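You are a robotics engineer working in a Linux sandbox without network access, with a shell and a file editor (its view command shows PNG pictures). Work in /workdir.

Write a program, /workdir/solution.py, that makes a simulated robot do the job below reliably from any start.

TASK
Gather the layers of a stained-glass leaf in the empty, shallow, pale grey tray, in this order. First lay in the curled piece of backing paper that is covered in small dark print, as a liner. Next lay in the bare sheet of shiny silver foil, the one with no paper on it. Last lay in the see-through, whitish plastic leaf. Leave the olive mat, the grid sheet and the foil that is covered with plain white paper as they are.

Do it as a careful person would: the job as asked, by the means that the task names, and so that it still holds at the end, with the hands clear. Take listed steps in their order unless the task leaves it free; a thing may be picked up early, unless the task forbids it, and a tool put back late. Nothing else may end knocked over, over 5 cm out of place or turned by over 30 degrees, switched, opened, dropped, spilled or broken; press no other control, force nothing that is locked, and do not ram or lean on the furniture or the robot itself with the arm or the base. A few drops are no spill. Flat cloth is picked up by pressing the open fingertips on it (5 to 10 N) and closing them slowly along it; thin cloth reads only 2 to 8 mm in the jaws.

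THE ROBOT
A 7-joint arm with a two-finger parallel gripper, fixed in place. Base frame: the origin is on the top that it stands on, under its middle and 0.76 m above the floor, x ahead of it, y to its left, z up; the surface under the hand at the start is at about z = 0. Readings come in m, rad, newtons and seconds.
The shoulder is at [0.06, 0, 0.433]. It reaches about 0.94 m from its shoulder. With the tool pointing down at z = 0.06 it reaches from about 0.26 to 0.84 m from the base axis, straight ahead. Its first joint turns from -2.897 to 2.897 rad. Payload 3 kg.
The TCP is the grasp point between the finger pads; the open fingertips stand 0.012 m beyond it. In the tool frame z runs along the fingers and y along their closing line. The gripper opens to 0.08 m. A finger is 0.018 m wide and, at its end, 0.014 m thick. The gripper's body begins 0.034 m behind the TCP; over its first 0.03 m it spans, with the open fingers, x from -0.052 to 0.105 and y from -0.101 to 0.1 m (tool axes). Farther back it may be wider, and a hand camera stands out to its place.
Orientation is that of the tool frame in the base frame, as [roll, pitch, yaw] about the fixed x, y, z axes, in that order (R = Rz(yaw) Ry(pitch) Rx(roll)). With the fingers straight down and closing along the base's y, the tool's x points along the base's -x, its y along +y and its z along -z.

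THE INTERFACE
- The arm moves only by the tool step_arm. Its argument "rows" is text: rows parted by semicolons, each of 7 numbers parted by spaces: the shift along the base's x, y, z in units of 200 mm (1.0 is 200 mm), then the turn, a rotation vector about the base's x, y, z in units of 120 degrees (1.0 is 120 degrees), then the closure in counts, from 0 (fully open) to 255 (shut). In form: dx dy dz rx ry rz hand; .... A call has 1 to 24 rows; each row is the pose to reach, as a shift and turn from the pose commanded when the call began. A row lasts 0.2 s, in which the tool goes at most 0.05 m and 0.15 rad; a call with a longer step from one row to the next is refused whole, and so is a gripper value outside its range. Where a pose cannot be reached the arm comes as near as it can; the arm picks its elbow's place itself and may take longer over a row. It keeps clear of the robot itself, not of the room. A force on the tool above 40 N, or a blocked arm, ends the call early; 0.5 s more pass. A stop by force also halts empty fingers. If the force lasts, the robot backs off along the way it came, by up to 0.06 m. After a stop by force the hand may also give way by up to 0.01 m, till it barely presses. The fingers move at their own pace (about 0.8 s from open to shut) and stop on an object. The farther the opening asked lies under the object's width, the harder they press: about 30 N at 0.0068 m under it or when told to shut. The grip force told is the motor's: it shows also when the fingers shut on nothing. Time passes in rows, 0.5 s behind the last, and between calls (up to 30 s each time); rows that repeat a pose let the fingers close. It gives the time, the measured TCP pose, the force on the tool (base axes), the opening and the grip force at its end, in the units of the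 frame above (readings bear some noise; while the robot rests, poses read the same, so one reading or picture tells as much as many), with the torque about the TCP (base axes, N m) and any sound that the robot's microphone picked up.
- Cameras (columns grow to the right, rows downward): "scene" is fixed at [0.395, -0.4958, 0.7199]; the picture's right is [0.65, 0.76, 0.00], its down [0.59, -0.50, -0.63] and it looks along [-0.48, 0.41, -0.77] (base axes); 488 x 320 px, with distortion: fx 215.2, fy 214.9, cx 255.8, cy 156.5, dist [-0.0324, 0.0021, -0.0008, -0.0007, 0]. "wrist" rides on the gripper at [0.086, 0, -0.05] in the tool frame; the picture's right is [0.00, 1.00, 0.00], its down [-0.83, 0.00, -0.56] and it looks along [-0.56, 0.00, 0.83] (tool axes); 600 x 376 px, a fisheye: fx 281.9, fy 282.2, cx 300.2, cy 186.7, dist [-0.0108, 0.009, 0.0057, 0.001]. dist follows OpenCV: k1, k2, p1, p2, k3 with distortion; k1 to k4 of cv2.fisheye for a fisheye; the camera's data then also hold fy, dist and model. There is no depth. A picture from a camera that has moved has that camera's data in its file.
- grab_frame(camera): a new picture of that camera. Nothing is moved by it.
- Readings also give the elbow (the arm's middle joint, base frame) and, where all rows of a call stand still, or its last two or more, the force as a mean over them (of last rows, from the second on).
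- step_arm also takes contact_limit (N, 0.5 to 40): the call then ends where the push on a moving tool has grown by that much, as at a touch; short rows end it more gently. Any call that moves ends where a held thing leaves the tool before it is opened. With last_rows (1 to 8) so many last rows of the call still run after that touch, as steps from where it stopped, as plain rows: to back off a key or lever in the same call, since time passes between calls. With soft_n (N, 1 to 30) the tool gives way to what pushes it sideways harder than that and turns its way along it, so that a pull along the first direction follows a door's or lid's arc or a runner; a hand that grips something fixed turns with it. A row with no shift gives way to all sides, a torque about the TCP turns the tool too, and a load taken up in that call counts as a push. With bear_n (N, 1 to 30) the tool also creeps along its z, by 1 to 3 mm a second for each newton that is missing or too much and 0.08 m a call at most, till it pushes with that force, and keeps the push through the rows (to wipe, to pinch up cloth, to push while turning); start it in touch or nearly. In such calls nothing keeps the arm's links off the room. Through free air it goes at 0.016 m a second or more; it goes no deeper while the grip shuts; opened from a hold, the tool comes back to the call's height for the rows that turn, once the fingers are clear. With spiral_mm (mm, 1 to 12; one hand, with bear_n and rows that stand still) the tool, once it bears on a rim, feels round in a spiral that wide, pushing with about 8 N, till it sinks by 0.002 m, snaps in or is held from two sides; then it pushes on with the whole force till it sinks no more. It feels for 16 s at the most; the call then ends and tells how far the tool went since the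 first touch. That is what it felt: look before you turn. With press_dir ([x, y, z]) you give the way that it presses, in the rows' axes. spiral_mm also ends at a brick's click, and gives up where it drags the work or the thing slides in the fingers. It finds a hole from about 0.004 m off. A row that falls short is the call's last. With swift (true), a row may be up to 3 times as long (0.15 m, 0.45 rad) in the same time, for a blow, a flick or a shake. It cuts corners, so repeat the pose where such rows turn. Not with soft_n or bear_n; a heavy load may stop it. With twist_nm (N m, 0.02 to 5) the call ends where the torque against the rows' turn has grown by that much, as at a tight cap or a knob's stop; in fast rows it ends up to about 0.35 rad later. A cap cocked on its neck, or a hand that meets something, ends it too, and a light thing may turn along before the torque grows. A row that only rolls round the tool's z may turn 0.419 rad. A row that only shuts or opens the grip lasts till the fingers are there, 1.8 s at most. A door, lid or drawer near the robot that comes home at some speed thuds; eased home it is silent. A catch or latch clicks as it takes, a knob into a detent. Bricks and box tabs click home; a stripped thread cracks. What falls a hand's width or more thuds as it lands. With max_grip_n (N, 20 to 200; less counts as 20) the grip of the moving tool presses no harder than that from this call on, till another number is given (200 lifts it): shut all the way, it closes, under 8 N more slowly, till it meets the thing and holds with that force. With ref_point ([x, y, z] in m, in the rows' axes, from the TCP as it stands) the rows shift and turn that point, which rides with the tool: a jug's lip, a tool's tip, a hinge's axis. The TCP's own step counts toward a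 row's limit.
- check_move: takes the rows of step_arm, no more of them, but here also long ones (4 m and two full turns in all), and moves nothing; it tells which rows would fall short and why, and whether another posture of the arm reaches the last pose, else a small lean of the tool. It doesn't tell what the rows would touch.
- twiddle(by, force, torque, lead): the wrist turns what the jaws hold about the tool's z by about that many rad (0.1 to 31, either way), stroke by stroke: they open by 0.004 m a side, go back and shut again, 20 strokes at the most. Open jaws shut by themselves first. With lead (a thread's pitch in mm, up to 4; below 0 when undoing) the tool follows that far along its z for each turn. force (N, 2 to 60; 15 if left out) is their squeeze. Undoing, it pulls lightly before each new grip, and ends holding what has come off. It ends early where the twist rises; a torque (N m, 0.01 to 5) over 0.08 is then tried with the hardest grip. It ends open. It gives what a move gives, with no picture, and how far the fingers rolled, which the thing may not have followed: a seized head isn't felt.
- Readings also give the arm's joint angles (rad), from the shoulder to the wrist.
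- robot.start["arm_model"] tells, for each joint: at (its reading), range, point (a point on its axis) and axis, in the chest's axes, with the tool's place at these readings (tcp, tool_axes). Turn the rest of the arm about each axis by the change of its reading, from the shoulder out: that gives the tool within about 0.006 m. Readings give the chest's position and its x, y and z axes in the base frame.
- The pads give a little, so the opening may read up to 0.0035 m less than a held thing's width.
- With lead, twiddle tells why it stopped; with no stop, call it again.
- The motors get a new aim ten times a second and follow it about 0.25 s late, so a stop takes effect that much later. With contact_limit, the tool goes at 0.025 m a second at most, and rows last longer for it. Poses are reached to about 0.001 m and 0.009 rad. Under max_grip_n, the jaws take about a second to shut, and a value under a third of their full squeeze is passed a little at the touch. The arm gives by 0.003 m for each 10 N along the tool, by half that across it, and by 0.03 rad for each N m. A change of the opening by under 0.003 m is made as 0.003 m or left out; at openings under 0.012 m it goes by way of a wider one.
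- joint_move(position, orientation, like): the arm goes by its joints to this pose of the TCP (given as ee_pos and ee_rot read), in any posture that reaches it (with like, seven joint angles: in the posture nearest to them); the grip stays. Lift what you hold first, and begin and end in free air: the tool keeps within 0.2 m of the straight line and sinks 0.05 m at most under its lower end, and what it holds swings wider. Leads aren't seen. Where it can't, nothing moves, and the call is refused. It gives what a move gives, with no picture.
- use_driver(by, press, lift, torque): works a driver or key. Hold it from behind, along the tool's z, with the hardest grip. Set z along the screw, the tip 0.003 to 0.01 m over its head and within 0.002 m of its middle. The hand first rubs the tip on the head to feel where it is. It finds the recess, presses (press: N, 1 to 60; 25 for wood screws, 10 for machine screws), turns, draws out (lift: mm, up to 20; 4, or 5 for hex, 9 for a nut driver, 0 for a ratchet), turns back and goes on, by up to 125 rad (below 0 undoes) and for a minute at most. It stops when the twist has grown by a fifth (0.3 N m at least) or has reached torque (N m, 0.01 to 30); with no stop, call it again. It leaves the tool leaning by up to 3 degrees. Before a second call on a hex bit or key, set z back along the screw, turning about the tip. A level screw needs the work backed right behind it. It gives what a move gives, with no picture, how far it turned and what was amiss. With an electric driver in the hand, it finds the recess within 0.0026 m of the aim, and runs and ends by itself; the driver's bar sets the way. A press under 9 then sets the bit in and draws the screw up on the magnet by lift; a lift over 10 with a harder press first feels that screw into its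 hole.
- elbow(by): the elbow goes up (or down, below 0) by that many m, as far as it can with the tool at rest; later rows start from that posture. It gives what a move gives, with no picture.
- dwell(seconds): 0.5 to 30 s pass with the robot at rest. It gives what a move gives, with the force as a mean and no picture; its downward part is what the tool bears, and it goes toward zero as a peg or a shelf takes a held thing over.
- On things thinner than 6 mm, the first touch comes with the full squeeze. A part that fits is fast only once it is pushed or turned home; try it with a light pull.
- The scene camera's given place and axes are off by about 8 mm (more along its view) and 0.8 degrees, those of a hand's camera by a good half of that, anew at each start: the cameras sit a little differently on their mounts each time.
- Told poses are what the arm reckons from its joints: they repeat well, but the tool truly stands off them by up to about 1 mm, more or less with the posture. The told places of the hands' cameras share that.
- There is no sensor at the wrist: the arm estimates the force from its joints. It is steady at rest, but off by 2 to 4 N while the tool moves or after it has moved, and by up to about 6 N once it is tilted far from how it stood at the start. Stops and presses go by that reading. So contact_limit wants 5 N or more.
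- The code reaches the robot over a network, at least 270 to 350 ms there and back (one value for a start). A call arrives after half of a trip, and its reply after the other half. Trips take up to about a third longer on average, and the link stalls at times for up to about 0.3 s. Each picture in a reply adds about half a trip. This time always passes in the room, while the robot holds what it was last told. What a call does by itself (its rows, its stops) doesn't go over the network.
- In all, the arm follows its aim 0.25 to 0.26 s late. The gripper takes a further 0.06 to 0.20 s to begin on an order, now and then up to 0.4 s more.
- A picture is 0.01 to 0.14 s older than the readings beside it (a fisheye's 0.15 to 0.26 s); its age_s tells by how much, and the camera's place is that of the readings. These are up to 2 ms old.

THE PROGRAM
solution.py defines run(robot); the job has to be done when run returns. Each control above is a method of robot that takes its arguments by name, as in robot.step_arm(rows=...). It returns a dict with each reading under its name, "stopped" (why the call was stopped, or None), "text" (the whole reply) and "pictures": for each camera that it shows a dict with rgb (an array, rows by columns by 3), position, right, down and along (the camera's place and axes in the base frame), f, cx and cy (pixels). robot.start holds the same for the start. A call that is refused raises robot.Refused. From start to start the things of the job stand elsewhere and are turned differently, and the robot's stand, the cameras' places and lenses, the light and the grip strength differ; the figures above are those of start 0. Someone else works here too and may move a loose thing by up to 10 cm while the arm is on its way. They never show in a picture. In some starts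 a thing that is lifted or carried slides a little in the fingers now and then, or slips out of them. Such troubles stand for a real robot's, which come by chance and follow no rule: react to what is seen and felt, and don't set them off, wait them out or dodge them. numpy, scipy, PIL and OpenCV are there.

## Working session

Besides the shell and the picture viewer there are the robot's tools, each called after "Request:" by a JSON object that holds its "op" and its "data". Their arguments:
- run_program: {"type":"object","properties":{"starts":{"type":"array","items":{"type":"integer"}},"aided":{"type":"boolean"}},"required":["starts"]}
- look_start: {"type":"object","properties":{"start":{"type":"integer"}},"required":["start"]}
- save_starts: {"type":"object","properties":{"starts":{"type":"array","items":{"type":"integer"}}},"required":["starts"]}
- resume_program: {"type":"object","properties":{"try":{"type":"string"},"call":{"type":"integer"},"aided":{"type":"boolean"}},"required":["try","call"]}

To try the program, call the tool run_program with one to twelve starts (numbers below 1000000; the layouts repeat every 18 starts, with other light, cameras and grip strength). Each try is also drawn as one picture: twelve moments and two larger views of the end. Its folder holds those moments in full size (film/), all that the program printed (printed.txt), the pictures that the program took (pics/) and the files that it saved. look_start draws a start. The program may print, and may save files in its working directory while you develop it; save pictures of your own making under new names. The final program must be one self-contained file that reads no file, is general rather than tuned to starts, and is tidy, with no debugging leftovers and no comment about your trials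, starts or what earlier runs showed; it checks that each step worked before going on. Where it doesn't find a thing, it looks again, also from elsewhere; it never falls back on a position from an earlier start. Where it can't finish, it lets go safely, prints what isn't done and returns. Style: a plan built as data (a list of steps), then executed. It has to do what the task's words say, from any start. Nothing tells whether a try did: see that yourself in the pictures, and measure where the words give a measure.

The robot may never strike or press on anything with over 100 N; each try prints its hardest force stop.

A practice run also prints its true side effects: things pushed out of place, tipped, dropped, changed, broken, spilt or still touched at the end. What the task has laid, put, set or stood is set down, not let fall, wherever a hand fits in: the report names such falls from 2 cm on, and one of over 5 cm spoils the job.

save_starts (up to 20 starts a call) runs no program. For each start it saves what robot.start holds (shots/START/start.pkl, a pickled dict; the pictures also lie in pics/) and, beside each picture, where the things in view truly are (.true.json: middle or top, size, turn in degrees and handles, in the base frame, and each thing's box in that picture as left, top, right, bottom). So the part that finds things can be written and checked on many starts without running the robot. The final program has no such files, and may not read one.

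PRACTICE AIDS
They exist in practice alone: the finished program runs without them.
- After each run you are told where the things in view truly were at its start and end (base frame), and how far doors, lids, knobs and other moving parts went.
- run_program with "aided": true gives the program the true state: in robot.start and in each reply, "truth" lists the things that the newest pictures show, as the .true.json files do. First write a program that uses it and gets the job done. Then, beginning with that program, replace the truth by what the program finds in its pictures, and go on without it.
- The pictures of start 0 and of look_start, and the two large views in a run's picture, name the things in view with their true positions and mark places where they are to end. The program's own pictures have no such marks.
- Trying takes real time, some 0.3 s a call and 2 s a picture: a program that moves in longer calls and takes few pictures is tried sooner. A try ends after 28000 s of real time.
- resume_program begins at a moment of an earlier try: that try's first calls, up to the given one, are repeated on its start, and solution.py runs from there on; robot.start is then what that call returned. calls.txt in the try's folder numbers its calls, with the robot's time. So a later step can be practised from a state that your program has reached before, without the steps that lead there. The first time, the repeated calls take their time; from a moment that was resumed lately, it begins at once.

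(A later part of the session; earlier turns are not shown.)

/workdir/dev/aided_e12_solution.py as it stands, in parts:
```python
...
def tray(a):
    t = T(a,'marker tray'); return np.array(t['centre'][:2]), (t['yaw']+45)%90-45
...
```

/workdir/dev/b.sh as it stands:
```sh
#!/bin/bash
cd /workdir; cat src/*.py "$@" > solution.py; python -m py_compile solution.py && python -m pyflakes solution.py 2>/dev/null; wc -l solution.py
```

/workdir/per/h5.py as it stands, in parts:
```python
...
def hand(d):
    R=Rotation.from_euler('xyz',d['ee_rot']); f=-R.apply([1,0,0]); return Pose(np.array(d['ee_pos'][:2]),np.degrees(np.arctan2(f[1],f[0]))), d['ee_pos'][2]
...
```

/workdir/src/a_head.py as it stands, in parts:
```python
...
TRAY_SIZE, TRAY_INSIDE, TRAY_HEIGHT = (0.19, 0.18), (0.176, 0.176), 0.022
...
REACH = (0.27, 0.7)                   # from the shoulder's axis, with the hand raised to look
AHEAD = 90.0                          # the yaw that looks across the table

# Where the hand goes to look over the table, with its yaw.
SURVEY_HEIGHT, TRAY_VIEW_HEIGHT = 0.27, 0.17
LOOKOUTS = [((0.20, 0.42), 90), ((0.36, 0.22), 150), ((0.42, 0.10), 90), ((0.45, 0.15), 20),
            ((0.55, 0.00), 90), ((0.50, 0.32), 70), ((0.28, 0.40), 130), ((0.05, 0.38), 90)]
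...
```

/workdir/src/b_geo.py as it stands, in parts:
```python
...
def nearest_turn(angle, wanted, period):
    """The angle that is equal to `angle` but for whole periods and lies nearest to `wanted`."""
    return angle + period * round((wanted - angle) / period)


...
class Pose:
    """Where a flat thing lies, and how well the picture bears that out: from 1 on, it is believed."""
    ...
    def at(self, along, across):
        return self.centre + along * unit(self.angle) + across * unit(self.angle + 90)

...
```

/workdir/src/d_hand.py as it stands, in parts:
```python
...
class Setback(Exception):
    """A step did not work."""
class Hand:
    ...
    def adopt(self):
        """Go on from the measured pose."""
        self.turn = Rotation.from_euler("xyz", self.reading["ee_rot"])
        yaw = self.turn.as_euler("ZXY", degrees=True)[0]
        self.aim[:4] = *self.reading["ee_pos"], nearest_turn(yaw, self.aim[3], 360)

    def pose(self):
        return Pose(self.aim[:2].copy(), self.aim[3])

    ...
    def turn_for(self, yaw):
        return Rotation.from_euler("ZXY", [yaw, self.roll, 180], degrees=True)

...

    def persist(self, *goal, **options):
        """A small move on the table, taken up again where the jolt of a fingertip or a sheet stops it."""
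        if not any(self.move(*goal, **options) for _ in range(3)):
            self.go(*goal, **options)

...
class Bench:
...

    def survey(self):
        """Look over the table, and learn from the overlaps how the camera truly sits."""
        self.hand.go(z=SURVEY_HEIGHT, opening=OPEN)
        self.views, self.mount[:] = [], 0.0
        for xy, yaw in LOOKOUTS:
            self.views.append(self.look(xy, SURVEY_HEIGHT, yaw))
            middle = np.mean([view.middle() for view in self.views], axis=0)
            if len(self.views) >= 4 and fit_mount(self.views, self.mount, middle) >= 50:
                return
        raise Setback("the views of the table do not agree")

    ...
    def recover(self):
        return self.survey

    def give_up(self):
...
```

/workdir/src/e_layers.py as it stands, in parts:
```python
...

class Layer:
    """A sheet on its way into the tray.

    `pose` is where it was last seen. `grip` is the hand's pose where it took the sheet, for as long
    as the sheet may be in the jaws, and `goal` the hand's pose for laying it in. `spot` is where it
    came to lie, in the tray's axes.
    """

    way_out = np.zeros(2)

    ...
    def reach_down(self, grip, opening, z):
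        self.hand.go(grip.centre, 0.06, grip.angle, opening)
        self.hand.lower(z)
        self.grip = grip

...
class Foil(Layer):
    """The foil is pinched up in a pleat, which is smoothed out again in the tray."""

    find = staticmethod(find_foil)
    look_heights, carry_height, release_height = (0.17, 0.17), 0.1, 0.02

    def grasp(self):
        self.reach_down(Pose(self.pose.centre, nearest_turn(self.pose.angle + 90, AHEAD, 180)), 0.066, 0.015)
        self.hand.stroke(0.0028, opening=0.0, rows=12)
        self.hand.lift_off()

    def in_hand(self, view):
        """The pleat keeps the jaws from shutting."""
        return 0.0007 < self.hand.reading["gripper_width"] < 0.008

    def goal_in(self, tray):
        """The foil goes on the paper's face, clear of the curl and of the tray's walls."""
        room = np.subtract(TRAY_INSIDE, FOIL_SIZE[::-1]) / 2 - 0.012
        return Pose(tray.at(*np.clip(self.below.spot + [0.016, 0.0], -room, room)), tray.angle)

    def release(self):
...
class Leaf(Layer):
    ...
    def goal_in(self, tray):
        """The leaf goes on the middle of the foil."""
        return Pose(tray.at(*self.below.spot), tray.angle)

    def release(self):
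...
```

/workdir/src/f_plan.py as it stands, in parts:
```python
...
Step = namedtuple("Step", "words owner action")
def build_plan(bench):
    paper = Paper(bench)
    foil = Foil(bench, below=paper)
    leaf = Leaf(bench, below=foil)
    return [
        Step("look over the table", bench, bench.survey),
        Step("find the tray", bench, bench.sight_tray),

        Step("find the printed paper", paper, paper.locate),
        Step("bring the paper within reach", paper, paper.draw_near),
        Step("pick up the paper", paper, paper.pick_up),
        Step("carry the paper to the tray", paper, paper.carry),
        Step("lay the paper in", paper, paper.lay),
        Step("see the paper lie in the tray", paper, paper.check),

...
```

```bash
cd /workdir; cat src/b_geo.py src/b_geo2.py src/c_find.py
```

```text
# ---------------------------------------------------------------- geometry

def unit(angle):
    return np.array([np.cos(np.radians(angle)), np.sin(np.radians(angle))])


def nearest_turn(angle, wanted, period):
    """The angle that is equal to `angle` but for whole periods and lies nearest to `wanted`."""
    return angle + period * round((wanted - angle) / period)


@dataclass
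class Pose:
    """Where a flat thing lies, and how well the picture bears that out: from 1 on, it is believed."""
    centre: np.ndarray
    angle: float = 0.0
    rating: float = 0.0

    def at(self, along, across):
        return self.centre + along * unit(self.angle) + across * unit(self.angle + 90)

    def rated(self, factor):
        return Pose(self.centre, self.angle, self.rating * factor)

    def offset(self, point):
        return (point - self.centre) @ np.column_stack([unit(self.angle), unit(self.angle + 90)])

    def covers(self, point, size):
        """Whether a point lies in the rectangle of that size round this pose."""
        return np.all(abs(self.offset(point)) <= np.divide(size, 2), axis=-1)


class View:
    """A picture of the fisheye. `mount` shifts and turns the told camera, in its own axes."""

    def __init__(self, picture, mount):
        self.picture, self.mount = picture, mount

    def camera(self, mount=None):
        mount = self.mount if mount is None else mount
        axes = np.column_stack([self.picture[key] for key in ("right", "down", "along")])
        eye = self.picture["position"] + axes @ mount[:3]
        return eye, axes @ Rotation.from_rotvec(mount[3:]).as_matrix()

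    def rays(self, points):
        eye, axes = self.camera()
        return (points - eye) @ axes

    def on_table(self, rays, mount=None):
        eye, axes = self.camera(mount)
        ways = rays @ axes.T
        return eye[:2] - ways[..., :2] * eye[2] / ways[..., 2:]

    def middle(self):
        return self.on_table(np.array([0.0, -0.1, 1.0]))

    def sample(self, points, whole=False):
        """The colours at a grid of points, and which are in sight: in front of the fingers, or `whole`."""
        picture, k = self.picture, self.picture["dist"]
        x, y, z = np.moveaxis(self.rays(points), -1, 0)
        aside = np.hypot(x, y) + 1e-12
        angle = np.minimum(np.arctan2(aside, z), 1.3)
        scale = angle * np.polyval([k[3], k[2], k[1], k[0], 1], angle ** 2) / aside
        column = (picture["cx"] + picture["f"] * x * scale).astype("f")
        row = (picture["cy"] + picture["fy"] * y * scale).astype("f")
        rows, columns = picture["rgb"].shape[:2]
        seen = (angle < 1.02) & (column > 1) & (column < columns - 2) & (row > 1)
        colours = cv2.remap(picture["rgb"], column, row, cv2.INTER_CUBIC, borderMode=cv2.BORDER_REPLICATE)
        return colours, seen & (row < rows * (0.95 if whole else 0.69))

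    def shows(self, pose, size):
        """Whether all of a rectangle on the table is in sight."""
        corners = [[[*pose.at(x * size[0], y * size[1]), 0.0] for x in (-0.5, 0.5)] for y in (-0.5, 0.5)]
        return bool(self.sample(np.array(corners))[1].all())


class Chart:
    """A level plane as seen from above, in logarithms, so that shade and colour cast drop out."""

    def __init__(self, view, centre, radius, height=0.0, step=0.001, whole=False):
        self.centre, self.step, self.half = np.array(centre, float), step, round(radius / step)
        ticks = np.arange(-self.half, self.half + 1) * step
        x, y = np.meshgrid(centre[0] + ticks, centre[1] + ticks)
        colours, self.seen = view.sample(np.dstack([x, y, np.full_like(x, height)]), whole)
        red, green, blue = np.moveaxis(np.log(colours.astype("f") + 4), -1, 0)
        self.light = (red + green + blue) / 3
        self.blue = self.smooth(blue - red, 0.001)
        self.pink = self.smooth(red - green, 0.001)

    def points(self, pixels):
        return self.centre + (np.asarray(pixels) - self.half) * self.step

    def places(self):
        return self.points(np.dstack(np.indices(self.light.shape)[::-1]))

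    def smooth(self, layer, sigma):
        return cv2.GaussianBlur(layer.astype("f"), (0, 0), sigma / self.step)

    def disc(self, diameter):
        size = 2 * round(diameter / self.step / 2) + 1
        return cv2.getStructuringElement(cv2.MORPH_ELLIPSE, (size, size))

    def morph(self, layer, operation, diameter):
        return cv2.morphologyEx(layer.astype("f"), operation, self.disc(diameter))

    def mean(self, layer, pose, size):
        return layer[pose.covers(self.places(), size)].mean()

    def usual(self, layer, percentile=50):
        return np.percentile(layer[self.seen], percentile) if self.seen.any() else 0.0

    def pale(self):
        """Where the chart shows something white or grey."""
        coloured = np.hypot(self.blue - self.usual(self.blue), self.pink - self.usual(self.pink)) > 0.16
        return self.seen & ~coloured & (self.light > self.usual(self.light, 75) - 0.9)

    def best_pose(self, layers, angles, rate, step):
        """Try a pattern at every place and angle.

        rate(mean, *layers) rates the pattern for all places at once; mean(layer, along, across)
        is the mean of a layer over that box, in the pattern's own axes.
        """
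        shrink, half = self.step / step, int(self.half * self.step / step)
        size = (2 * half + 1,) * 2
        layers = [self.smooth(layer, step / 2) for layer in layers]

        def mean(layer, along, across):
            box = [2 * round((high - low) / step / 2 - 0.5) + 1 for low, high in (along, across)]
            shift = np.array([[1, 0, -sum(along) / 2 / step], [0, 1, -sum(across) / 2 / step]])
            return cv2.warpAffine(cv2.blur(layer, box, borderType=cv2.BORDER_CONSTANT), shift, size)

        best = Pose(self.centre, 0.0, -np.inf)
        for angle in angles:
            turn = cv2.getRotationMatrix2D((self.half, self.half), float(angle), shrink)
            turn[:, 2] += half - self.half
            ratings = rate(mean, *(cv2.warpAffine(layer, turn, size) for layer in layers))
            _, rating, _, pixel = cv2.minMaxLoc(ratings)
            if rating > best.rating:
                best = Pose(Pose(self.centre, angle).at(*(np.array(pixel) - half) * step), float(angle), rating)
        return best


def ramp(value, low, high):
    return np.clip((value - low) / (high - low), 0, 1).astype("f")


# ---------------------------------------------------------------- the camera's true mount

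def match_patches(first, second, reach, half=12):
    """Points of the table that two charts both show: where each of the two puts them."""
    a, b = (chart.smooth(chart.light, 0.001) - chart.smooth(chart.light, 0.005) for chart in (first, second))
    side = 2 * (half + reach) + 1
    shared = cv2.erode((first.seen & second.seen).astype("u1"), np.ones((side, side), "u1"), borderValue=0)
    shared &= cv2.erode(first.pale().astype("u1"), np.ones((2 * half + 1,) * 2, "u1"))
    corners = cv2.goodFeaturesToTrack(np.clip(a, -0.08, 0.08), 250, 0.01, 10, mask=shared, blockSize=9)
    pairs = []
    for x, y in [] if corners is None else corners[:, 0].astype(int):
        wide = half + reach
        fit = cv2.matchTemplate(b[y - wide:y + wide + 1, x - wide:x + wide + 1],
                                a[y - half:y + half + 1, x - half:x + half + 1], cv2.TM_CCOEFF_NORMED)
        _, best, _, (column, row) = cv2.minMaxLoc(fit)
        if best < 0.7 or not (0 < column < 2 * reach and 0 < row < 2 * reach):
            continue
        before = np.array([fit[row, column - 1], fit[row - 1, column]])
        after = np.array([fit[row, column + 1], fit[row + 1, column]])
        shift = np.array([column, row]) - reach + (after - before) / (2 * (2 * best - after - before) + 1e-9)
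        fit[max(row - 2, 0):row + 3, max(column - 2, 0):column + 3] = -1
        if fit.max() < best - 0.08:
            pairs.append([(x, y), (x, y) + shift])
    points = first.points(np.reshape(pairs, (-1, 2, 2)))
    return np.moveaxis(np.dstack([points, np.zeros((len(points), 2))]), 1, 0)


def fit_mount(views, mount, centre):
    """Set `mount` so that the views agree about the table. Gives the number of points that agree."""
    for reach, tolerance in ((16, 0.002), (6, 0.0006), (6, 0.0004)):
        charts = [Chart(view, centre, 0.3) for view in views]
        matches = []
        for (one, first), (other, second) in itertools.combinations(zip(views, charts), 2):
            here, there = match_patches(first, second, reach)
            eyes = one.camera()[0], other.camera()[0]
            parallax = (here - eyes[0])[:, :2] / eyes[0][2] - (there - eyes[1])[:, :2] / eyes[1][2]
            parallax /= np.linalg.norm(parallax, axis=1, keepdims=True) + 1e-9
            matches.append((one, one.rays(here), other, other.rays(there), parallax))

        def misfits(guess):
            # A raised point strays only along its parallax, so the two parts are weighed apart.
            parts = [guess / np.repeat([0.007, 0.014], 3)]
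            for one, here, other, there, parallax in matches:
                stray = (one.on_table(here, guess) - other.on_table(there, guess)) / tolerance
                parts += [np.sum(stray * parallax, axis=1), np.sum(stray * parallax[:, ::-1] * [1, -1], axis=1)]
            return np.concatenate(parts)

        result = least_squares(misfits, mount, loss="cauchy", x_scale=0.003)
        mount[:] = result.x
    return np.count_nonzero(abs(result.fun[6:]) < 1.5) // 2


# ---------------------------------------------------------------- finding the things

def span(length, middle=0.0):
    return middle - length / 2, middle + length / 2


def oriented(axis, across, along):
    """A box that lies `across` the given axis of a pattern and `along` the other."""
    return (tuple(sorted(across)), along)[::1 - 2 * axis]


def filled(mean, layer, size, margin=0.012):
    """How evenly a layer fills a rectangle, less how much of it there is beside the rectangle."""
    halves = [((-side / 2, 0), (0, side / 2)) for side in size]
    inside = np.array([mean(layer, *box) for box in itertools.product(*halves)])
    beside = np.array([mean(layer, *oriented(axis, span(margin, sign * (size[axis] + margin) / 2), span(size[1 - axis])))
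                       for axis, sign in itertools.product((0, 1), (1, -1))])
    return (inside.mean(0) + inside.min(0) - beside.mean(0) - beside.max(0)) / 2


def outlined(mean, layers, box):
    """How much of a box's outline is a step in the layers."""
    total = 0
    for axis in (0, 1):
        before, after = (oriented(axis, (0, sign * 0.003), span(0.008)) for sign in (-1, 1))
        steps = np.tanh(sum(abs(mean(layer, *after) - mean(layer, *before)) for layer in layers))
        total = total + sum(mean(steps, *oriented(axis, span(0.001, at), box[1 - axis])) for at in box[axis]) / 4
    return total


def near(angle):
    return angle + np.arange(-7, 8)


def find_tray(view, centre, radius):
    """The tray is bluer than the table and ends in a thin bright rim."""
    def layers(chart):
        pale = chart.pale()
        rim = ramp(chart.morph(chart.light, cv2.MORPH_TOPHAT, 0.008), 0.03, 0.12)
        return [chart.blue * pale, pale, rim * chart.seen]

    def rate(mean, blue, pale, rim):
        total = 0
        for axis, sign in itertools.product((0, 1), (1, -1)):
            inner, outer = (oriented(axis, span(0.009, side * sign * 0.007), span(0.012)) for side in (-1, 1))
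            shares = mean(pale, *inner) + 1e-6, mean(pale, *outer) + 1e-6
            rise = ramp(mean(blue, *inner) / shares[0] - mean(blue, *outer) / shares[1], 0.01, 0.05)
            line = mean(rim, *oriented(axis, span(0.003), span(0.012))) - mean(rim, *inner)
            wall = rise * (np.minimum(*shares) > 0.6) * (0.3 + 0.7 * ramp(line, 0.0, 0.7))
            place = span(0.001, sign * (TRAY_SIZE[axis] / 2 - 0.001))
            total = total + mean(wall, *oriented(axis, place, span(TRAY_SIZE[1 - axis]))) / 4
        return total

    chart = Chart(view, centre, radius + 0.14, TRAY_HEIGHT, whole=True)
    rough = chart.best_pose(layers(chart), range(0, 180, 3), rate, 0.003)
    chart = Chart(view, rough.centre, 0.16, TRAY_HEIGHT, whole=True)
    fine = chart.best_pose(layers(chart), np.r_[near(rough.angle), near(rough.angle + 90)], rate, 0.001)
    return fine.rated(1 / 0.3)


def ground(chart):
    """The brightness with thin dark strokes taken out."""
    return chart.morph(chart.light, cv2.MORPH_CLOSE, 0.006)


def ink(chart):
    """Thin, dark, colourless strokes on an even pale ground."""
    blank = ground(chart)
    even = chart.morph(blank, cv2.MORPH_GRADIENT, 0.006) < 0.15
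    bright = blank > chart.usual(chart.light, 75) - 0.5
    colour = abs(chart.blue - chart.smooth(chart.blue, 0.005))
    return ramp(blank - chart.light - 2 * colour, 0.04, 0.14) * chart.pale() * even * bright


def find_paper(view, centre, radius):
    """The pose of the printed face, pointing away from the blank curl along one of its long sides."""
    def rate_face(mean, strokes):
        return filled(mean, strokes, PRINT_SIZE)

    def rate_whole(mean, strokes, light, blue, curl_light, curl_blue):
        face = span(PRINT_SIZE[0]), span(PRINT_SIZE[1])
        curl = span(CURL_WIDTH, -(PRINT_SIZE[0] + CURL_WIDTH) / 2), face[1]
        return (3 * rate_face(mean, strokes) + outlined(mean, (light, blue), face)
                + outlined(mean, (curl_light, curl_blue), curl))

    chart = Chart(view, centre, radius + 0.07, 0.001)
    rough = chart.best_pose([ink(chart)], range(0, 180, 6), rate_face, 0.003)
    low, high = (Chart(view, rough.centre, 0.11, height) for height in (0.001, CURL_HEIGHT))
    layers = [ink(low), ground(low) / 0.2, low.blue / 0.05, ground(high) / 0.2, high.blue / 0.05]
    fine = low.best_pose(layers, np.r_[near(rough.angle), near(rough.angle + 180)], rate_whole, 0.001)
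    one_sheet = ramp(ground(low)[fine.covers(low.places(), (0.05, 0.06))].std(), 0.08, 0.055)
    return Pose(fine.centre, fine.angle, rough.rating / 0.12 * one_sheet * view.shows(fine, PRINT_SIZE))


def find_foil(view, centre, radius):
    """The bare foil is a whole rectangle of glints and shades."""
    def glitter(chart):
        blank, white = chart.morph(chart.light, cv2.MORPH_CLOSE, 0.004), chart.usual(chart.light, 75)
        lightest, darkest = (chart.morph(blank, way, 0.012) for way in (cv2.MORPH_DILATE, cv2.MORPH_ERODE))
        relief = chart.morph(blank, cv2.MORPH_TOPHAT, 0.02) + chart.morph(blank, cv2.MORPH_BLACKHAT, 0.02)
        return ramp(relief, 0.05, 0.2) * chart.pale() * (lightest > white - 0.15) * (darkest > white - 0.7)

    def rate_glitter(mean, spots):
        return filled(mean, spots, FOIL_SIZE)

    def rate_whole(mean, spots, light, blue):
        return rate_glitter(mean, spots) + outlined(mean, (light, blue), [span(side) for side in FOIL_SIZE])

    chart = Chart(view, centre, radius + 0.1)
    rough = chart.best_pose([glitter(chart)], range(0, 180, 6), rate_glitter, 0.003)
    chart = Chart(view, rough.centre, 0.15)
    layers = [glitter(chart), chart.light / 0.2, chart.blue / 0.05]
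    fine = chart.best_pose(layers, range(0, 180, 2), rate_whole, 0.002)
    fine = chart.best_pose(layers, near(fine.angle), rate_whole, 0.001)
    return Pose(fine.centre, fine.angle, rough.rating / 0.3 * view.shows(fine, FOIL_SIZE))


def veins(chart):
    """How far thin bright lines stand out."""
    return chart.morph(chart.smooth(chart.light, 0.0007), cv2.MORPH_TOPHAT, 0.008)


def patches(mean, layer, count, distance, size):
    """A layer's means over square patches that stand in a circle."""
    places = [distance * unit(angle) for angle in np.arange(count) * 360 / count]
    return np.array([mean(layer, span(size, x), span(size, y)) for x, y in places])


def cluttered(chart):
    """Where there are hard edges or colours, and so no bare table."""
    return (chart.morph(chart.light, cv2.MORPH_GRADIENT, 0.008) > 0.3) | ~chart.pale()


def find_leaf(view, centre, radius, tray):
    """On the table, the leaf is a round patch of faint veins, a little lighter and bluer than the wood."""
    def rate(mean, *layers):
        blue, light, lines, rough = (patches(mean, layer, 4, 0.012, 0.016) for layer in layers)
        blue_ring, light_ring, lines_ring, rough_ring = (patches(mean, layer, 12, 0.04, 0.01) for layer in layers)
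        bluer = blue.min(0) - blue_ring
        bare = (ramp(bluer, 0.005, 0.022) * (bluer < 0.08) * ramp(lines.min(0) - lines_ring, -0.003, 0.003)
                * ramp(rough_ring, 0.4, 0.1))
        lighter = light.mean(0) - np.median(light_ring[:6] + light_ring[6:], axis=0) / 2
        return (np.sort(bare, axis=0)[3:6].mean(0) * ramp(lighter, 0.0, 0.02) * ramp(lighter, 0.3, 0.2)
                * ramp(rough.max(0), 0.3, 0.05))

    chart = Chart(view, centre, radius + 0.05)
    rough = cluttered(chart) | tray.covers(chart.places(), TRAY_INSIDE)
    leaf = chart.best_pose([chart.blue, chart.light, veins(chart), rough], [0], rate, 0.002)
    chart = Chart(view, leaf.centre, 0.055, step=0.0005)
    places = chart.places()
    for _ in range(8):
        away = np.linalg.norm(places - leaf.centre, axis=-1)
        tint = chart.blue - np.percentile(chart.blue[(away > 0.036) & (away < 0.046)], 40)
        weight = ramp(tint, 0.01, 0.025) * (away < LEAF_RADIUS) + 1e-9
        leaf.centre = np.tensordot(weight, places, 2) / weight.sum()
    lines = veins(chart)
    drawn = (lines > 0.6 * np.percentile(lines[away < 0.025], 85)) & (tint > 0.005) & (away < LEAF_RADIUS + 0.003)
    drawn = chart.morph(drawn, cv2.MORPH_CLOSE, 0.003).astype("u1")
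    _, labels, stats, _ = cv2.connectedComponentsWithStats(drawn)
    if len(stats) > 1:
        middle, size = cv2.minEnclosingCircle(places[labels == 1 + stats[1:, cv2.CC_STAT_AREA].argmax()].astype("f") * 1000)
        if abs(size / 1000 - LEAF_RADIUS) < 0.004:
            leaf.centre = np.array(middle) / 1000
    return leaf.rated(1 / 0.75)


def find_foil_in_tray(view, tray, earlier_view, earlier_tray):
    """Against the tray's floor, the foil is a plain grey patch that was not there before."""
    def plain(chart, tray):
        floor = tray.covers(chart.places(), np.subtract(TRAY_INSIDE, 0.01))
        grey = ramp(np.percentile(chart.blue[floor], 85) - chart.blue, 0.012, 0.03) * floor
        return grey * ramp(chart.smooth(ink(chart), 0.004), 0.1, 0.03)

    def rate(mean, patch):
        return sum(mean(patch, *(span(side * share) for side in FOIL_SIZE)) for share in (0.6, 0.8, 1.0)) / 3

    chart, earlier = Chart(view, tray.centre, 0.13, 0.005), Chart(earlier_view, earlier_tray.centre, 0.13, 0.005)
    patch = plain(chart, tray) * (1 - plain(earlier, earlier_tray))
    return chart.best_pose([patch], tray.angle + np.array([0, 90]), rate, 0.002).rated(1 / 0.3)


def find_leaf_in_tray(view, tray, earlier_view, earlier_tray):
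    """On the foil, the leaf is a round patch of bright veins that were not there before."""
    def rate(mean, lines):
        return patches(mean, lines, 4, 0.012, 0.02).mean(0) - patches(mean, lines, 12, 0.04, 0.01).mean(0)

    chart, earlier = Chart(view, tray.centre, 0.13, 0.008), Chart(earlier_view, earlier_tray.centre, 0.13, 0.008)
    known = chart.morph(chart.smooth(ramp(veins(earlier), 0.03, 0.1), 0.002) > 0.3, cv2.MORPH_DILATE, 0.016)
    lines = ramp(veins(chart), 0.03, 0.1) * (1 - known) * tray.covers(chart.places(), np.subtract(TRAY_INSIDE, 0.01))
    return chart.best_pose([lines], [0], rate, 0.002).rated(1 / 0.15)
```

```bash
cd /workdir; cat dev/spy.py; cat dev/probe2.py; cat dev/mont.py; ls runs/024_start125; cat runs/024_start125/printed.txt; tail -40 runs/024_start125/log.txt
```

```text
# ================= development wrapper (never part of the final file)
import pickle as _pk, sys as _sys
_log = open('log.txt', 'w')
def _say(*x): print(*x, file=_log, flush=True)
class _Spy:
    def __init__(s, r): s.r, s.start, s.Refused, s.truth, s.n, s.last, s.tag, s.calls = r, r.start, r.Refused, {}, 0, r.start, '', 0; s.note(r.start)
    def note(s, rep):
        for t in rep.get('truth') or []: s.truth[t['name']] = t
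    def st(s, key):
        ts = [t for n, t in s.truth.items() if key in n]
        if not ts: return ''
        t = ts[0]
        if key == 'marker tray': return f"tray{[round(v*1e3) for v in t['centre'][:2]]} {t['yaw']}"
        return f"{key[:5]} c{[round(v*1e3) for v in t['centre']]} top{round(t.get('top_z',0)*1e3)} o{t.get('lies_open')} ".replace(', ', ',')+str([[round(v*1e3) for v in c] for c in t.get('own_corners', [])]).replace(' ', '')
    def key(s): return 'printed' if 'paper' in s.tag else 'flat foil' if 'foil' in s.tag else 'acetate' if 'leaf' in s.tag else 'marker tray'
    def check_move(s, **kw):
        s.calls += 1; rep = s.r.check_move(**kw); _say('  check', rep['text'][:200]); return rep
    def step_arm(s, **kw):
        s.calls += 1; r = s.last = s.r.step_arm(**kw); s.note(r)
        R = Rotation.from_euler('xyz', r['ee_rot']); y = R.as_euler('ZXY', degrees=True)
        if r['ee_pos'][2] < 0.08 or r['stopped'] or 'out of reach' in r['text']:
            _say(f"  #{s.calls} t{r['clock']:.0f} p{[round(v*1e3,1) for v in r['ee_pos']]} y{y[0]:.0f} r{y[1]:+.1f} F{r['wrist_force']} w{r['gripper_width']*1e3:.1f} g{r['gripper_force']}".replace(', ', ','), *[k for k in kw if k != 'rows'], 'SHORT' if 'out of reach' in r['text'] else '', ('STOP '+r['stopped'][:110]) if r['stopped'] else '', s.st(s.key()) if r['ee_pos'][2] < 0.08 else '')
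        return r
    def grab_frame(s, **kw):
        s.calls += 1; rep = s.r.grab_frame(**kw); s.note(rep); s.n += 1
        pic = rep['pictures'][kw['camera']]; name = f"x{s.n:02d}_{s.tag}"
        cv2.imwrite(name+'.png', pic['rgb'][..., ::-1])
        _pk.dump({'pic': pic, 'truth': rep.get('truth'), 'ee_pos': s.last['ee_pos'], 'ee_rot': s.last['ee_rot'], 'mount': s.bench.mount.copy()}, open(name+'.pkl', 'wb'))
        _say(f"  #{s.calls} pic {name} p{[round(v*1e3) for v in s.last['ee_pos']]} w{s.last['gripper_width']*1e3:.1f}")
        return rep
def _watch(name, spy, key):
    f = globals()[name]
    def g(*a):
        p = f(*a); _say(f"    {name} {np.round(p.centre*1e3).astype(int).tolist()} a{p.angle:.0f} r{p.rating:.2f} |", spy.st(key)); return p
    globals()[name] = g; return g
_run, _build = run, build_plan
def variant(robot, n): return int(round(abs(robot.start['ee_pos'][0])*1e4+abs(robot.start['ee_pos'][1])*1e4+robot.start['pictures']['wrist']['f']*1e3)) % n
def tweak(robot, spy): pass
def run(robot):
    global build_plan
    spy = _Spy(robot)
    Paper.find = staticmethod(_watch('find_paper', spy, 'printed')); Foil.find = staticmethod(_watch('find_foil', spy, 'flat foil'))
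    for n, k in (('find_leaf', 'acetate'), ('find_tray', 'marker tray'), ('find_foil_in_tray', 'flat foil'), ('find_leaf_in_tray', 'acetate')): _watch(n, spy, k)
    def build(bench):
        spy.bench = bench; out = []
        for st in _build(bench):
            class A:
                def __init__(s, st): s.st = st
                def __eq__(s, o): return s.st.action == o
                def __call__(s):
                    w = s.st.words; spy.tag = w.split()[0]+'_'+next((k for k in ('paper', 'foil', 'leaf') if k in w), 'tray'); _say('==', w)
                    try: s.st.action()
                    except Exception as e: _say('!! SETBACK', repr(e)[:200]); raise
            out.append(Step(st.words, st.owner, A(st)))
        return out
    build_plan = build
    tweak(robot, spy)
    _run(spy)
    _say('END', *[spy.st(k) for k in ('marker tray', 'printed', 'flat foil', 'acetate')])
def run(robot):
    s=robot.start; print(s['ee_pos'], s['joint angles'], s['elbow'])
    h=Hand(robot)
    aims=np.linspace(h.aim,[0.2,0.42,0.27,90,0.08],15)[1:]
    print(robot.check_move(rows=h.rows(aims))[:900] if isinstance(robot.check_move(rows=h.rows(aims)),str) else robot.check_move(rows=h.rows(aims))['text'][:900])
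    r=robot.step_arm(rows=h.rows(aims)); print(r['stopped'], r['text'][:500], r['joint angles'])
    rot=h.turn_for(90).as_euler('xyz').tolist()
    r=robot.joint_move(position=[0.2,0.42,0.27],orientation=rot,like=[1.25,0.0,0.0,2.5,0.0,0.6,-0.3]); print(r['stopped'], r['text'][:400])
import sys,cv2,numpy as np,glob
out=sys.argv[1]; cols=int(sys.argv[2]); sc=float(sys.argv[3]); fs=sys.argv[4:]
ims=[]
for f in fs:
    im=cv2.imread(f); 
    if im.shape[:2]!=(376,600): im=cv2.resize(im,(600,376),interpolation=cv2.INTER_CUBIC)
    im=cv2.resize(im,None,fx=sc,fy=sc,interpolation=cv2.INTER_CUBIC if sc>1 else cv2.INTER_AREA)
    cv2.putText(im,f.split('/')[-1][:-4],(5,15),0,0.5,(0,255,255),1); ims.append(im)
while len(ims)%cols: ims.append(np.zeros_like(ims[0]))
cv2.imwrite(out,np.vstack([np.hstack(ims[i:i+cols]) for i in range(0,len(ims),cols)]))
calls.txt
film
film.png
log.txt
pics
printed.txt
solution.py
x01_look_tray.pkl
x01_look_tray.png
x02_look_tray.pkl
x02_look_tray.png
x03_look_tray.pkl
x03_look_tray.png
x04_look_tray.pkl
x04_look_tray.png
x05_find_paper.pkl
x05_find_paper.png
x06_find_paper.pkl
x06_find_paper.png
x07_pick_paper.pkl
x07_pick_paper.png
x08_carry_paper.pkl
x08_carry_paper.png
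x09_carry_paper.pkl
x09_carry_paper.png
x10_carry_paper.pkl
x10_carry_paper.png
x11_see_paper.pkl
x11_see_paper.png
x12_find_foil.pkl
x12_find_foil.png
x13_find_foil.pkl
x13_find_foil.png
x14_pick_foil.pkl
x14_pick_foil.png
x15_carry_foil.pkl
x15_carry_foil.png
x16_carry_foil.pkl
x16_carry_foil.png
x17_carry_foil.pkl
x17_carry_foil.png
x18_lay_foil.pkl
x18_lay_foil.png
x19_carry_foil.pkl
x19_carry_foil.png
x20_lay_foil.pkl
x20_lay_foil.png
x21_carry_foil.pkl
x21_carry_foil.png
x22_lay_foil.pkl
x22_lay_foil.png
x23_carry_foil.pkl
x23_carry_foil.png
x24_lay_foil.pkl
x24_lay_foil.png
x25_carry_foil.pkl
x25_carry_foil.png
x26_lay_foil.pkl
x26_lay_foil.png
x27_carry_foil.pkl
x27_carry_foil.png
Could not lay the foil in: stopped in row 2: the arm was blocked (forearm on something outside); the commanded pose is now the measured one
Could not lay the foil in: stopped in row 2: the arm was blocked (forearm on something outside); the commanded pose is now the measured one
Could not lay the foil in: stopped in row 2: the arm was blocked; the commanded pose is now the measured one
Could not lay the foil in: stopped in row 2: the arm was blocked (forearm on something outside); the commanded pose is now the measured one
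Could not lay the foil in: stopped in row 2: the arm was blocked (forearm on something outside); the commanded pose is now the measured one
Could not lay the foil in: stopped in row 2: the arm was blocked (forearm on something outside); the commanded pose is now the measured one
Not done: lay the foil in; smooth the foil out; see the foil lie in the tray; find the plastic leaf; draw the leaf clear of the tray; pick up the leaf; carry the leaf to the tray; lay the leaf in; see the leaf lie in the tray
  #86 t145 p[241.0,548.6,99.5] y90 r+0.2 F[1.6,1.1,1.0] w1.6 g32.0 contact_limit  STOP stopped in row 2: the arm was blocked (forearm on something outside); the commanded pose is now the measured o 
!! SETBACK Setback('stopped in row 2: the arm was blocked (forearm on something outside); the commanded pose is now the measured one')
  #89 pic x20_lay_foil p[241, 548, 100] w1.6
    find_foil [483, -69] a89 r0.00 | 
== carry the foil to the tray
  #93 pic x21_carry_foil p[241, 548, 100] w1.6
    find_tray [242, 522] a91 r1.39 | 
== lay the foil in
  #95 t154 p[241.5,548.5,98.5] y91 r+0.2 F[-0.5,1.5,2.0] w1.6 g32.2 contact_limit  STOP stopped in row 2: the arm was blocked; the commanded pose is now the measured one 
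!! SETBACK Setback('stopped in row 2: the arm was blocked; the commanded pose is now the measured one')
  #98 pic x22_lay_foil p[241, 548, 100] w1.6
    find_foil [482, -71] a88 r0.00 | 
== carry the foil to the tray
  #102 pic x23_carry_foil p[241, 548, 100] w1.6
    find_tray [242, 523] a90 r1.45 | 
== lay the foil in
  #104 t163 p[241.3,548.7,99.5] y90 r+0.2 F[-0.9,1.7,1.6] w1.6 g32.1 contact_limit  STOP stopped in row 2: the arm was blocked (forearm on something outside); the commanded pose is now the measured o 
!! SETBACK Setback('stopped in row 2: the arm was blocked (forearm on something outside); the commanded pose is now the measured one')
  #107 pic x24_lay_foil p[242, 548, 100] w1.6
    find_foil [483, -69] a89 r0.00 | 
== carry the foil to the tray
  #111 pic x25_carry_foil p[242, 548, 100] w1.6
    find_tray [243, 523] a91 r1.47 | 
== lay the foil in
  #113 t173 p[241.1,536.5,98.7] y91 r+0.2 F[-0.6,-0.6,1.5] w1.6 g32.1 contact_limit  STOP stopped in row 2: the arm was blocked (forearm on something outside); the commanded pose is now the measured o 
!! SETBACK Setback('stopped in row 2: the arm was blocked (forearm on something outside); the commanded pose is now the measured one')
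  #116 pic x26_lay_foil p[241, 536, 100] w1.6
    find_foil [477, -66] a93 r0.00 | 
== carry the foil to the tray
  #120 pic x27_carry_foil p[242, 548, 100] w1.6
    find_tray [242, 523] a90 r1.43 | 
== lay the foil in
  #122 t182 p[241.4,548.4,99.5] y90 r+0.2 F[1.1,0.2,2.6] w1.6 g32.1 contact_limit  STOP stopped in row 2: the arm was blocked (forearm on something outside); the commanded pose is now the measured o 
!! SETBACK Setback('stopped in row 2: the arm was blocked (forearm on something outside); the commanded pose is now the measured one')
  #126 t195 p[579.9,50.6,19.7] y94 r-0.2 F[0.5,-0.3,3.3] w1.6 g31.5 contact_limit   
  #127 t196 p[580.0,50.7,17.4] y94 r-0.1 F[0.0,-0.6,4.4] w1.6 g32.4   
  #128 t203 p[580.0,50.8,17.1] y94 r-0.2 F[0.0,-1.4,2.3] w12.5 g0.0   
  #129 t204 p[579.7,51.2,29.5] y94 r-0.1 F[-0.1,-0.9,1.0] w12.5 g0.0   
  #130 t206 p[579.7,51.4,70.1] y94 r+0.2 F[-1.4,-1.1,0.2] w12.5 g0.2   
END    
```

```bash
cd /workdir; grep -n "carry the foil" -A22 runs/024_start125/log.txt | head -40; sed -n 75,115p runs/024_start125/calls.txt | cut -c1-260
```

```text
66:== carry the foil to the tray
67-FOOL tray [-0.03936045 -0.06074164]
68-  #67 pic x15_carry_foil p[201, 487, 100] w1.6
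69-    find_tray [242, 523] a91 r1.37 | 
70-  #71 pic x16_carry_foil p[204, 452, 170] w1.6
71-    find_tray [243, 521] a91 r1.21 | 
72-  #75 pic x17_carry_foil p[242, 547, 100] w1.6
73-    find_tray [242, 523] a91 r1.43 | 
74-== lay the foil in
75-  #77 t135 p[241.9,548.6,99.5] y91 r+0.2 F[1.9,1.2,0.6] w1.6 g31.9 contact_limit  STOP stopped in row 2: the arm was blocked (forearm on something outside); the commanded pose is now the measured o 
76-!! SETBACK Setback('stopped in row 2: the arm was blocked (forearm on something outside); the commanded pose is now the measured one')
77-  #80 pic x18_lay_foil p[242, 548, 100] w1.6
78-    find_foil [483, -69] a89 r0.00 | 
79:== carry the foil to the tray
80-  #84 pic x19_carry_foil p[241, 548, 100] w1.6
81-    find_tray [242, 523] a90 r1.45 | 
82-== lay the foil in
83-  #86 t145 p[241.0,548.6,99.5] y90 r+0.2 F[1.6,1.1,1.0] w1.6 g32.0 contact_limit  STOP stopped in row 2: the arm was blocked (forearm on something outside); the commanded pose is now the measured o 
84-!! SETBACK Setback('stopped in row 2: the arm was blocked (forearm on something outside); the commanded pose is now the measured one')
85-  #89 pic x20_lay_foil p[241, 548, 100] w1.6
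86-    find_foil [483, -69] a89 r0.00 | 
87:== carry the foil to the tray
88-  #93 pic x21_carry_foil p[241, 548, 100] w1.6
89-    find_tray [242, 522] a91 r1.39 | 
90-== lay the foil in
91-  #95 t154 p[241.5,548.5,98.5] y91 r+0.2 F[-0.5,1.5,2.0] w1.6 g32.2 contact_limit  STOP stopped in row 2: the arm was blocked; the commanded pose is now the measured one 
92-!! SETBACK Setback('stopped in row 2: the arm was blocked; the commanded pose is now the measured one')
93-  #98 pic x22_lay_foil p[241, 548, 100] w1.6
94-    find_foil [482, -71] a88 r0.00 | 
95:== carry the foil to the tray
96-  #102 pic x23_carry_foil p[241, 548, 100] w1.6
97-    find_tray [242, 523] a90 r1.45 | 
98-== lay the foil in
99-  #104 t163 p[241.3,548.7,99.5] y90 r+0.2 F[-0.9,1.7,1.6] w1.6 g32.1 contact_limit  STOP stopped in row 2: the arm was blocked (forearm on something outside); the commanded pose is now the measured o 
100-!! SETBACK Setback('stopped in row 2: the arm was blocked (forearm on something outside); the commanded pose is now the measured one')
101-  #107 pic x24_lay_foil p[242, 548, 100] w1.6
102-    find_foil [483, -69] a89 r0.00 | 
103:== carry the foil to the tray
104-  #111 pic x25_carry_foil p[242, 548, 100] w1.6
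105-    find_tray [243, 523] a91 r1.47 | 
75 132.6 s grab_frame
76 134.3 s step_arm
77 135.4 s step_arm
78 136.4 s step_arm
79 137.4 s step_arm
80 137.8 s grab_frame
81 139.3 s step_arm
82 140.3 s step_arm
83 141.3 s step_arm
84 141.8 s grab_frame
85 143.5 s step_arm
86 144.7 s step_arm
87 145.7 s step_arm
88 146.7 s step_arm
89 147.0 s grab_frame
90 148.6 s step_arm
91 149.6 s step_arm
92 150.6 s step_arm
93 150.9 s grab_frame
94 152.6 s step_arm
95 153.7 s step_arm
96 154.7 s step_arm
97 155.7 s step_arm
98 156.1 s grab_frame
99 157.6 s step_arm
100 158.6 s step_arm
101 159.7 s step_arm
102 159.9 s grab_frame
103 161.7 s step_arm
104 162.9 s step_arm
105 163.9 s step_arm
106 164.9 s step_arm
107 165.2 s grab_frame
108 166.8 s step_arm
109 167.8 s step_arm
110 168.8 s step_arm
111 169.1 s grab_frame
112 171.0 s step_arm
113 172.9 s step_arm
114 173.9 s step_arm
115 174.9 s step_arm
```

View /workdir/runs/024_start125/film.png

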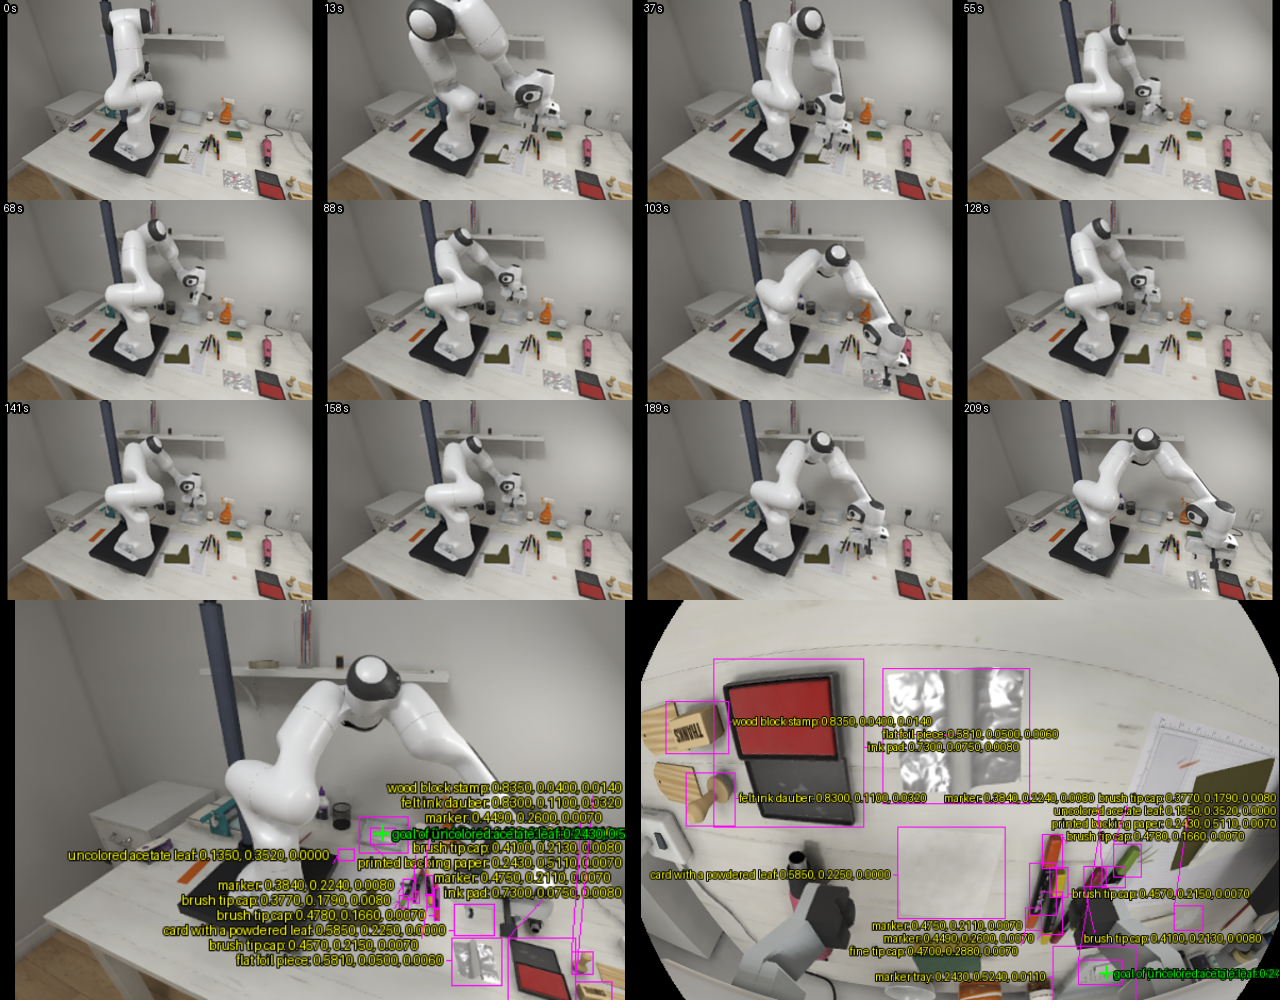

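```bash
cd /workdir; cp -r src src_bak1
python - <<'E'
import re
def sub(f,a,b):
    s=open(f).read(); assert s.count(a)==1,(f,a,s.count(a)); open(f,'w').write(s.replace(a,b))
sub('src/a_head.py','''AHEAD = 90.0                          # the yaw that looks across the table
''','''AHEAD = 90.0                          # the yaw that looks across the table
WRIST_BULGE = 0.09                    # how far the wrist stands out in the direction of the yaw
UPRIGHT = [1.25, 0.0, 0.0, 2.5, 0.0, 0.6, -0.3]     # joint angles with the elbow up, at the first lookout
''')
sub('src/d_hand.py','''    def persist(self, *goal, **options):
''','''    def swing(self, xy, z, yaw, like):
        """Go there by the joints, into the posture nearest to the given one."""
        orientation = self.turn_for(yaw).as_euler("xyz").tolist()
        self.reading = self.robot.joint_move(position=[*xy, z], orientation=orientation, like=like)
        self.adopt()
        if self.reading["stopped"]:
            raise Setback(self.reading["stopped"])

    def persist(self, *goal, **options):
''')
sub('src/d_hand.py','''    def survey(self):
''','''    def straighten(self):
        """With its elbow swung aside, the arm cannot follow straight ways over the whole table."""
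        if abs(self.hand.reading["joint angles"][2]) > 0.6:
            xy, yaw = LOOKOUTS[0]
            with suppress(self.robot.Refused):
                self.hand.swing(xy, SURVEY_HEIGHT, yaw, UPRIGHT)

    def survey(self):
''')
sub('src/d_hand.py','''        return self.survey
''','''        return self.straighten
''')
sub('src/f_plan.py','''        Step("look over the table", bench, bench.survey),
''','''        Step("bring the elbow up", bench, bench.straighten),
        Step("look over the table", bench, bench.survey),
''')
sub('src/e_layers.py','''class Layer:
''','''def over(tray, along, across):
    """The hand's pose over a spot of the tray, held back so that the wrist clears a wall behind the tray."""
    return Pose(tray.at(min(along, TRAY_SIZE[0] / 2 - WRIST_BULGE), across), tray.angle)


class Layer:
''')
sub('src/e_layers.py','''    look_heights, carry_height, release_height = (0.17, 0.17), 0.1, 0.02

    def grasp(self):
        self.reach_down(Pose(self.pose.centre, nearest_turn(self.pose.angle + 90, AHEAD, 180)), 0.066, 0.015)
''','''    look_heights, carry_height, release_height = (0.17, 0.17), 0.1, 0.02
    on_pleat = np.array([-0.015, 0.0])

    def grasp(self):
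        pleat = Pose(self.pose.centre, nearest_turn(self.pose.angle + 90, AHEAD, 180))
        self.reach_down(Pose(pleat.at(*self.on_pleat), pleat.angle), 0.066, 0.015)
''')
sub('src/e_layers.py','''        return Pose(tray.at(*np.clip(self.below.spot + [0.016, 0.0], -room, room)), tray.angle)
''','''        return over(tray, *np.clip(self.below.spot + [0.016, 0.0], -room, room) + self.on_pleat)
''')
sub('src/e_layers.py','''        """The leaf goes on the middle of the foil."""
        return Pose(tray.at(*self.below.spot), tray.angle)
''','''        """The leaf goes near the middle of the foil."""
        return over(tray, *self.below.spot)
''')
E
dev/b.sh dev/spy.py
```

```text
1024 solution.py
```

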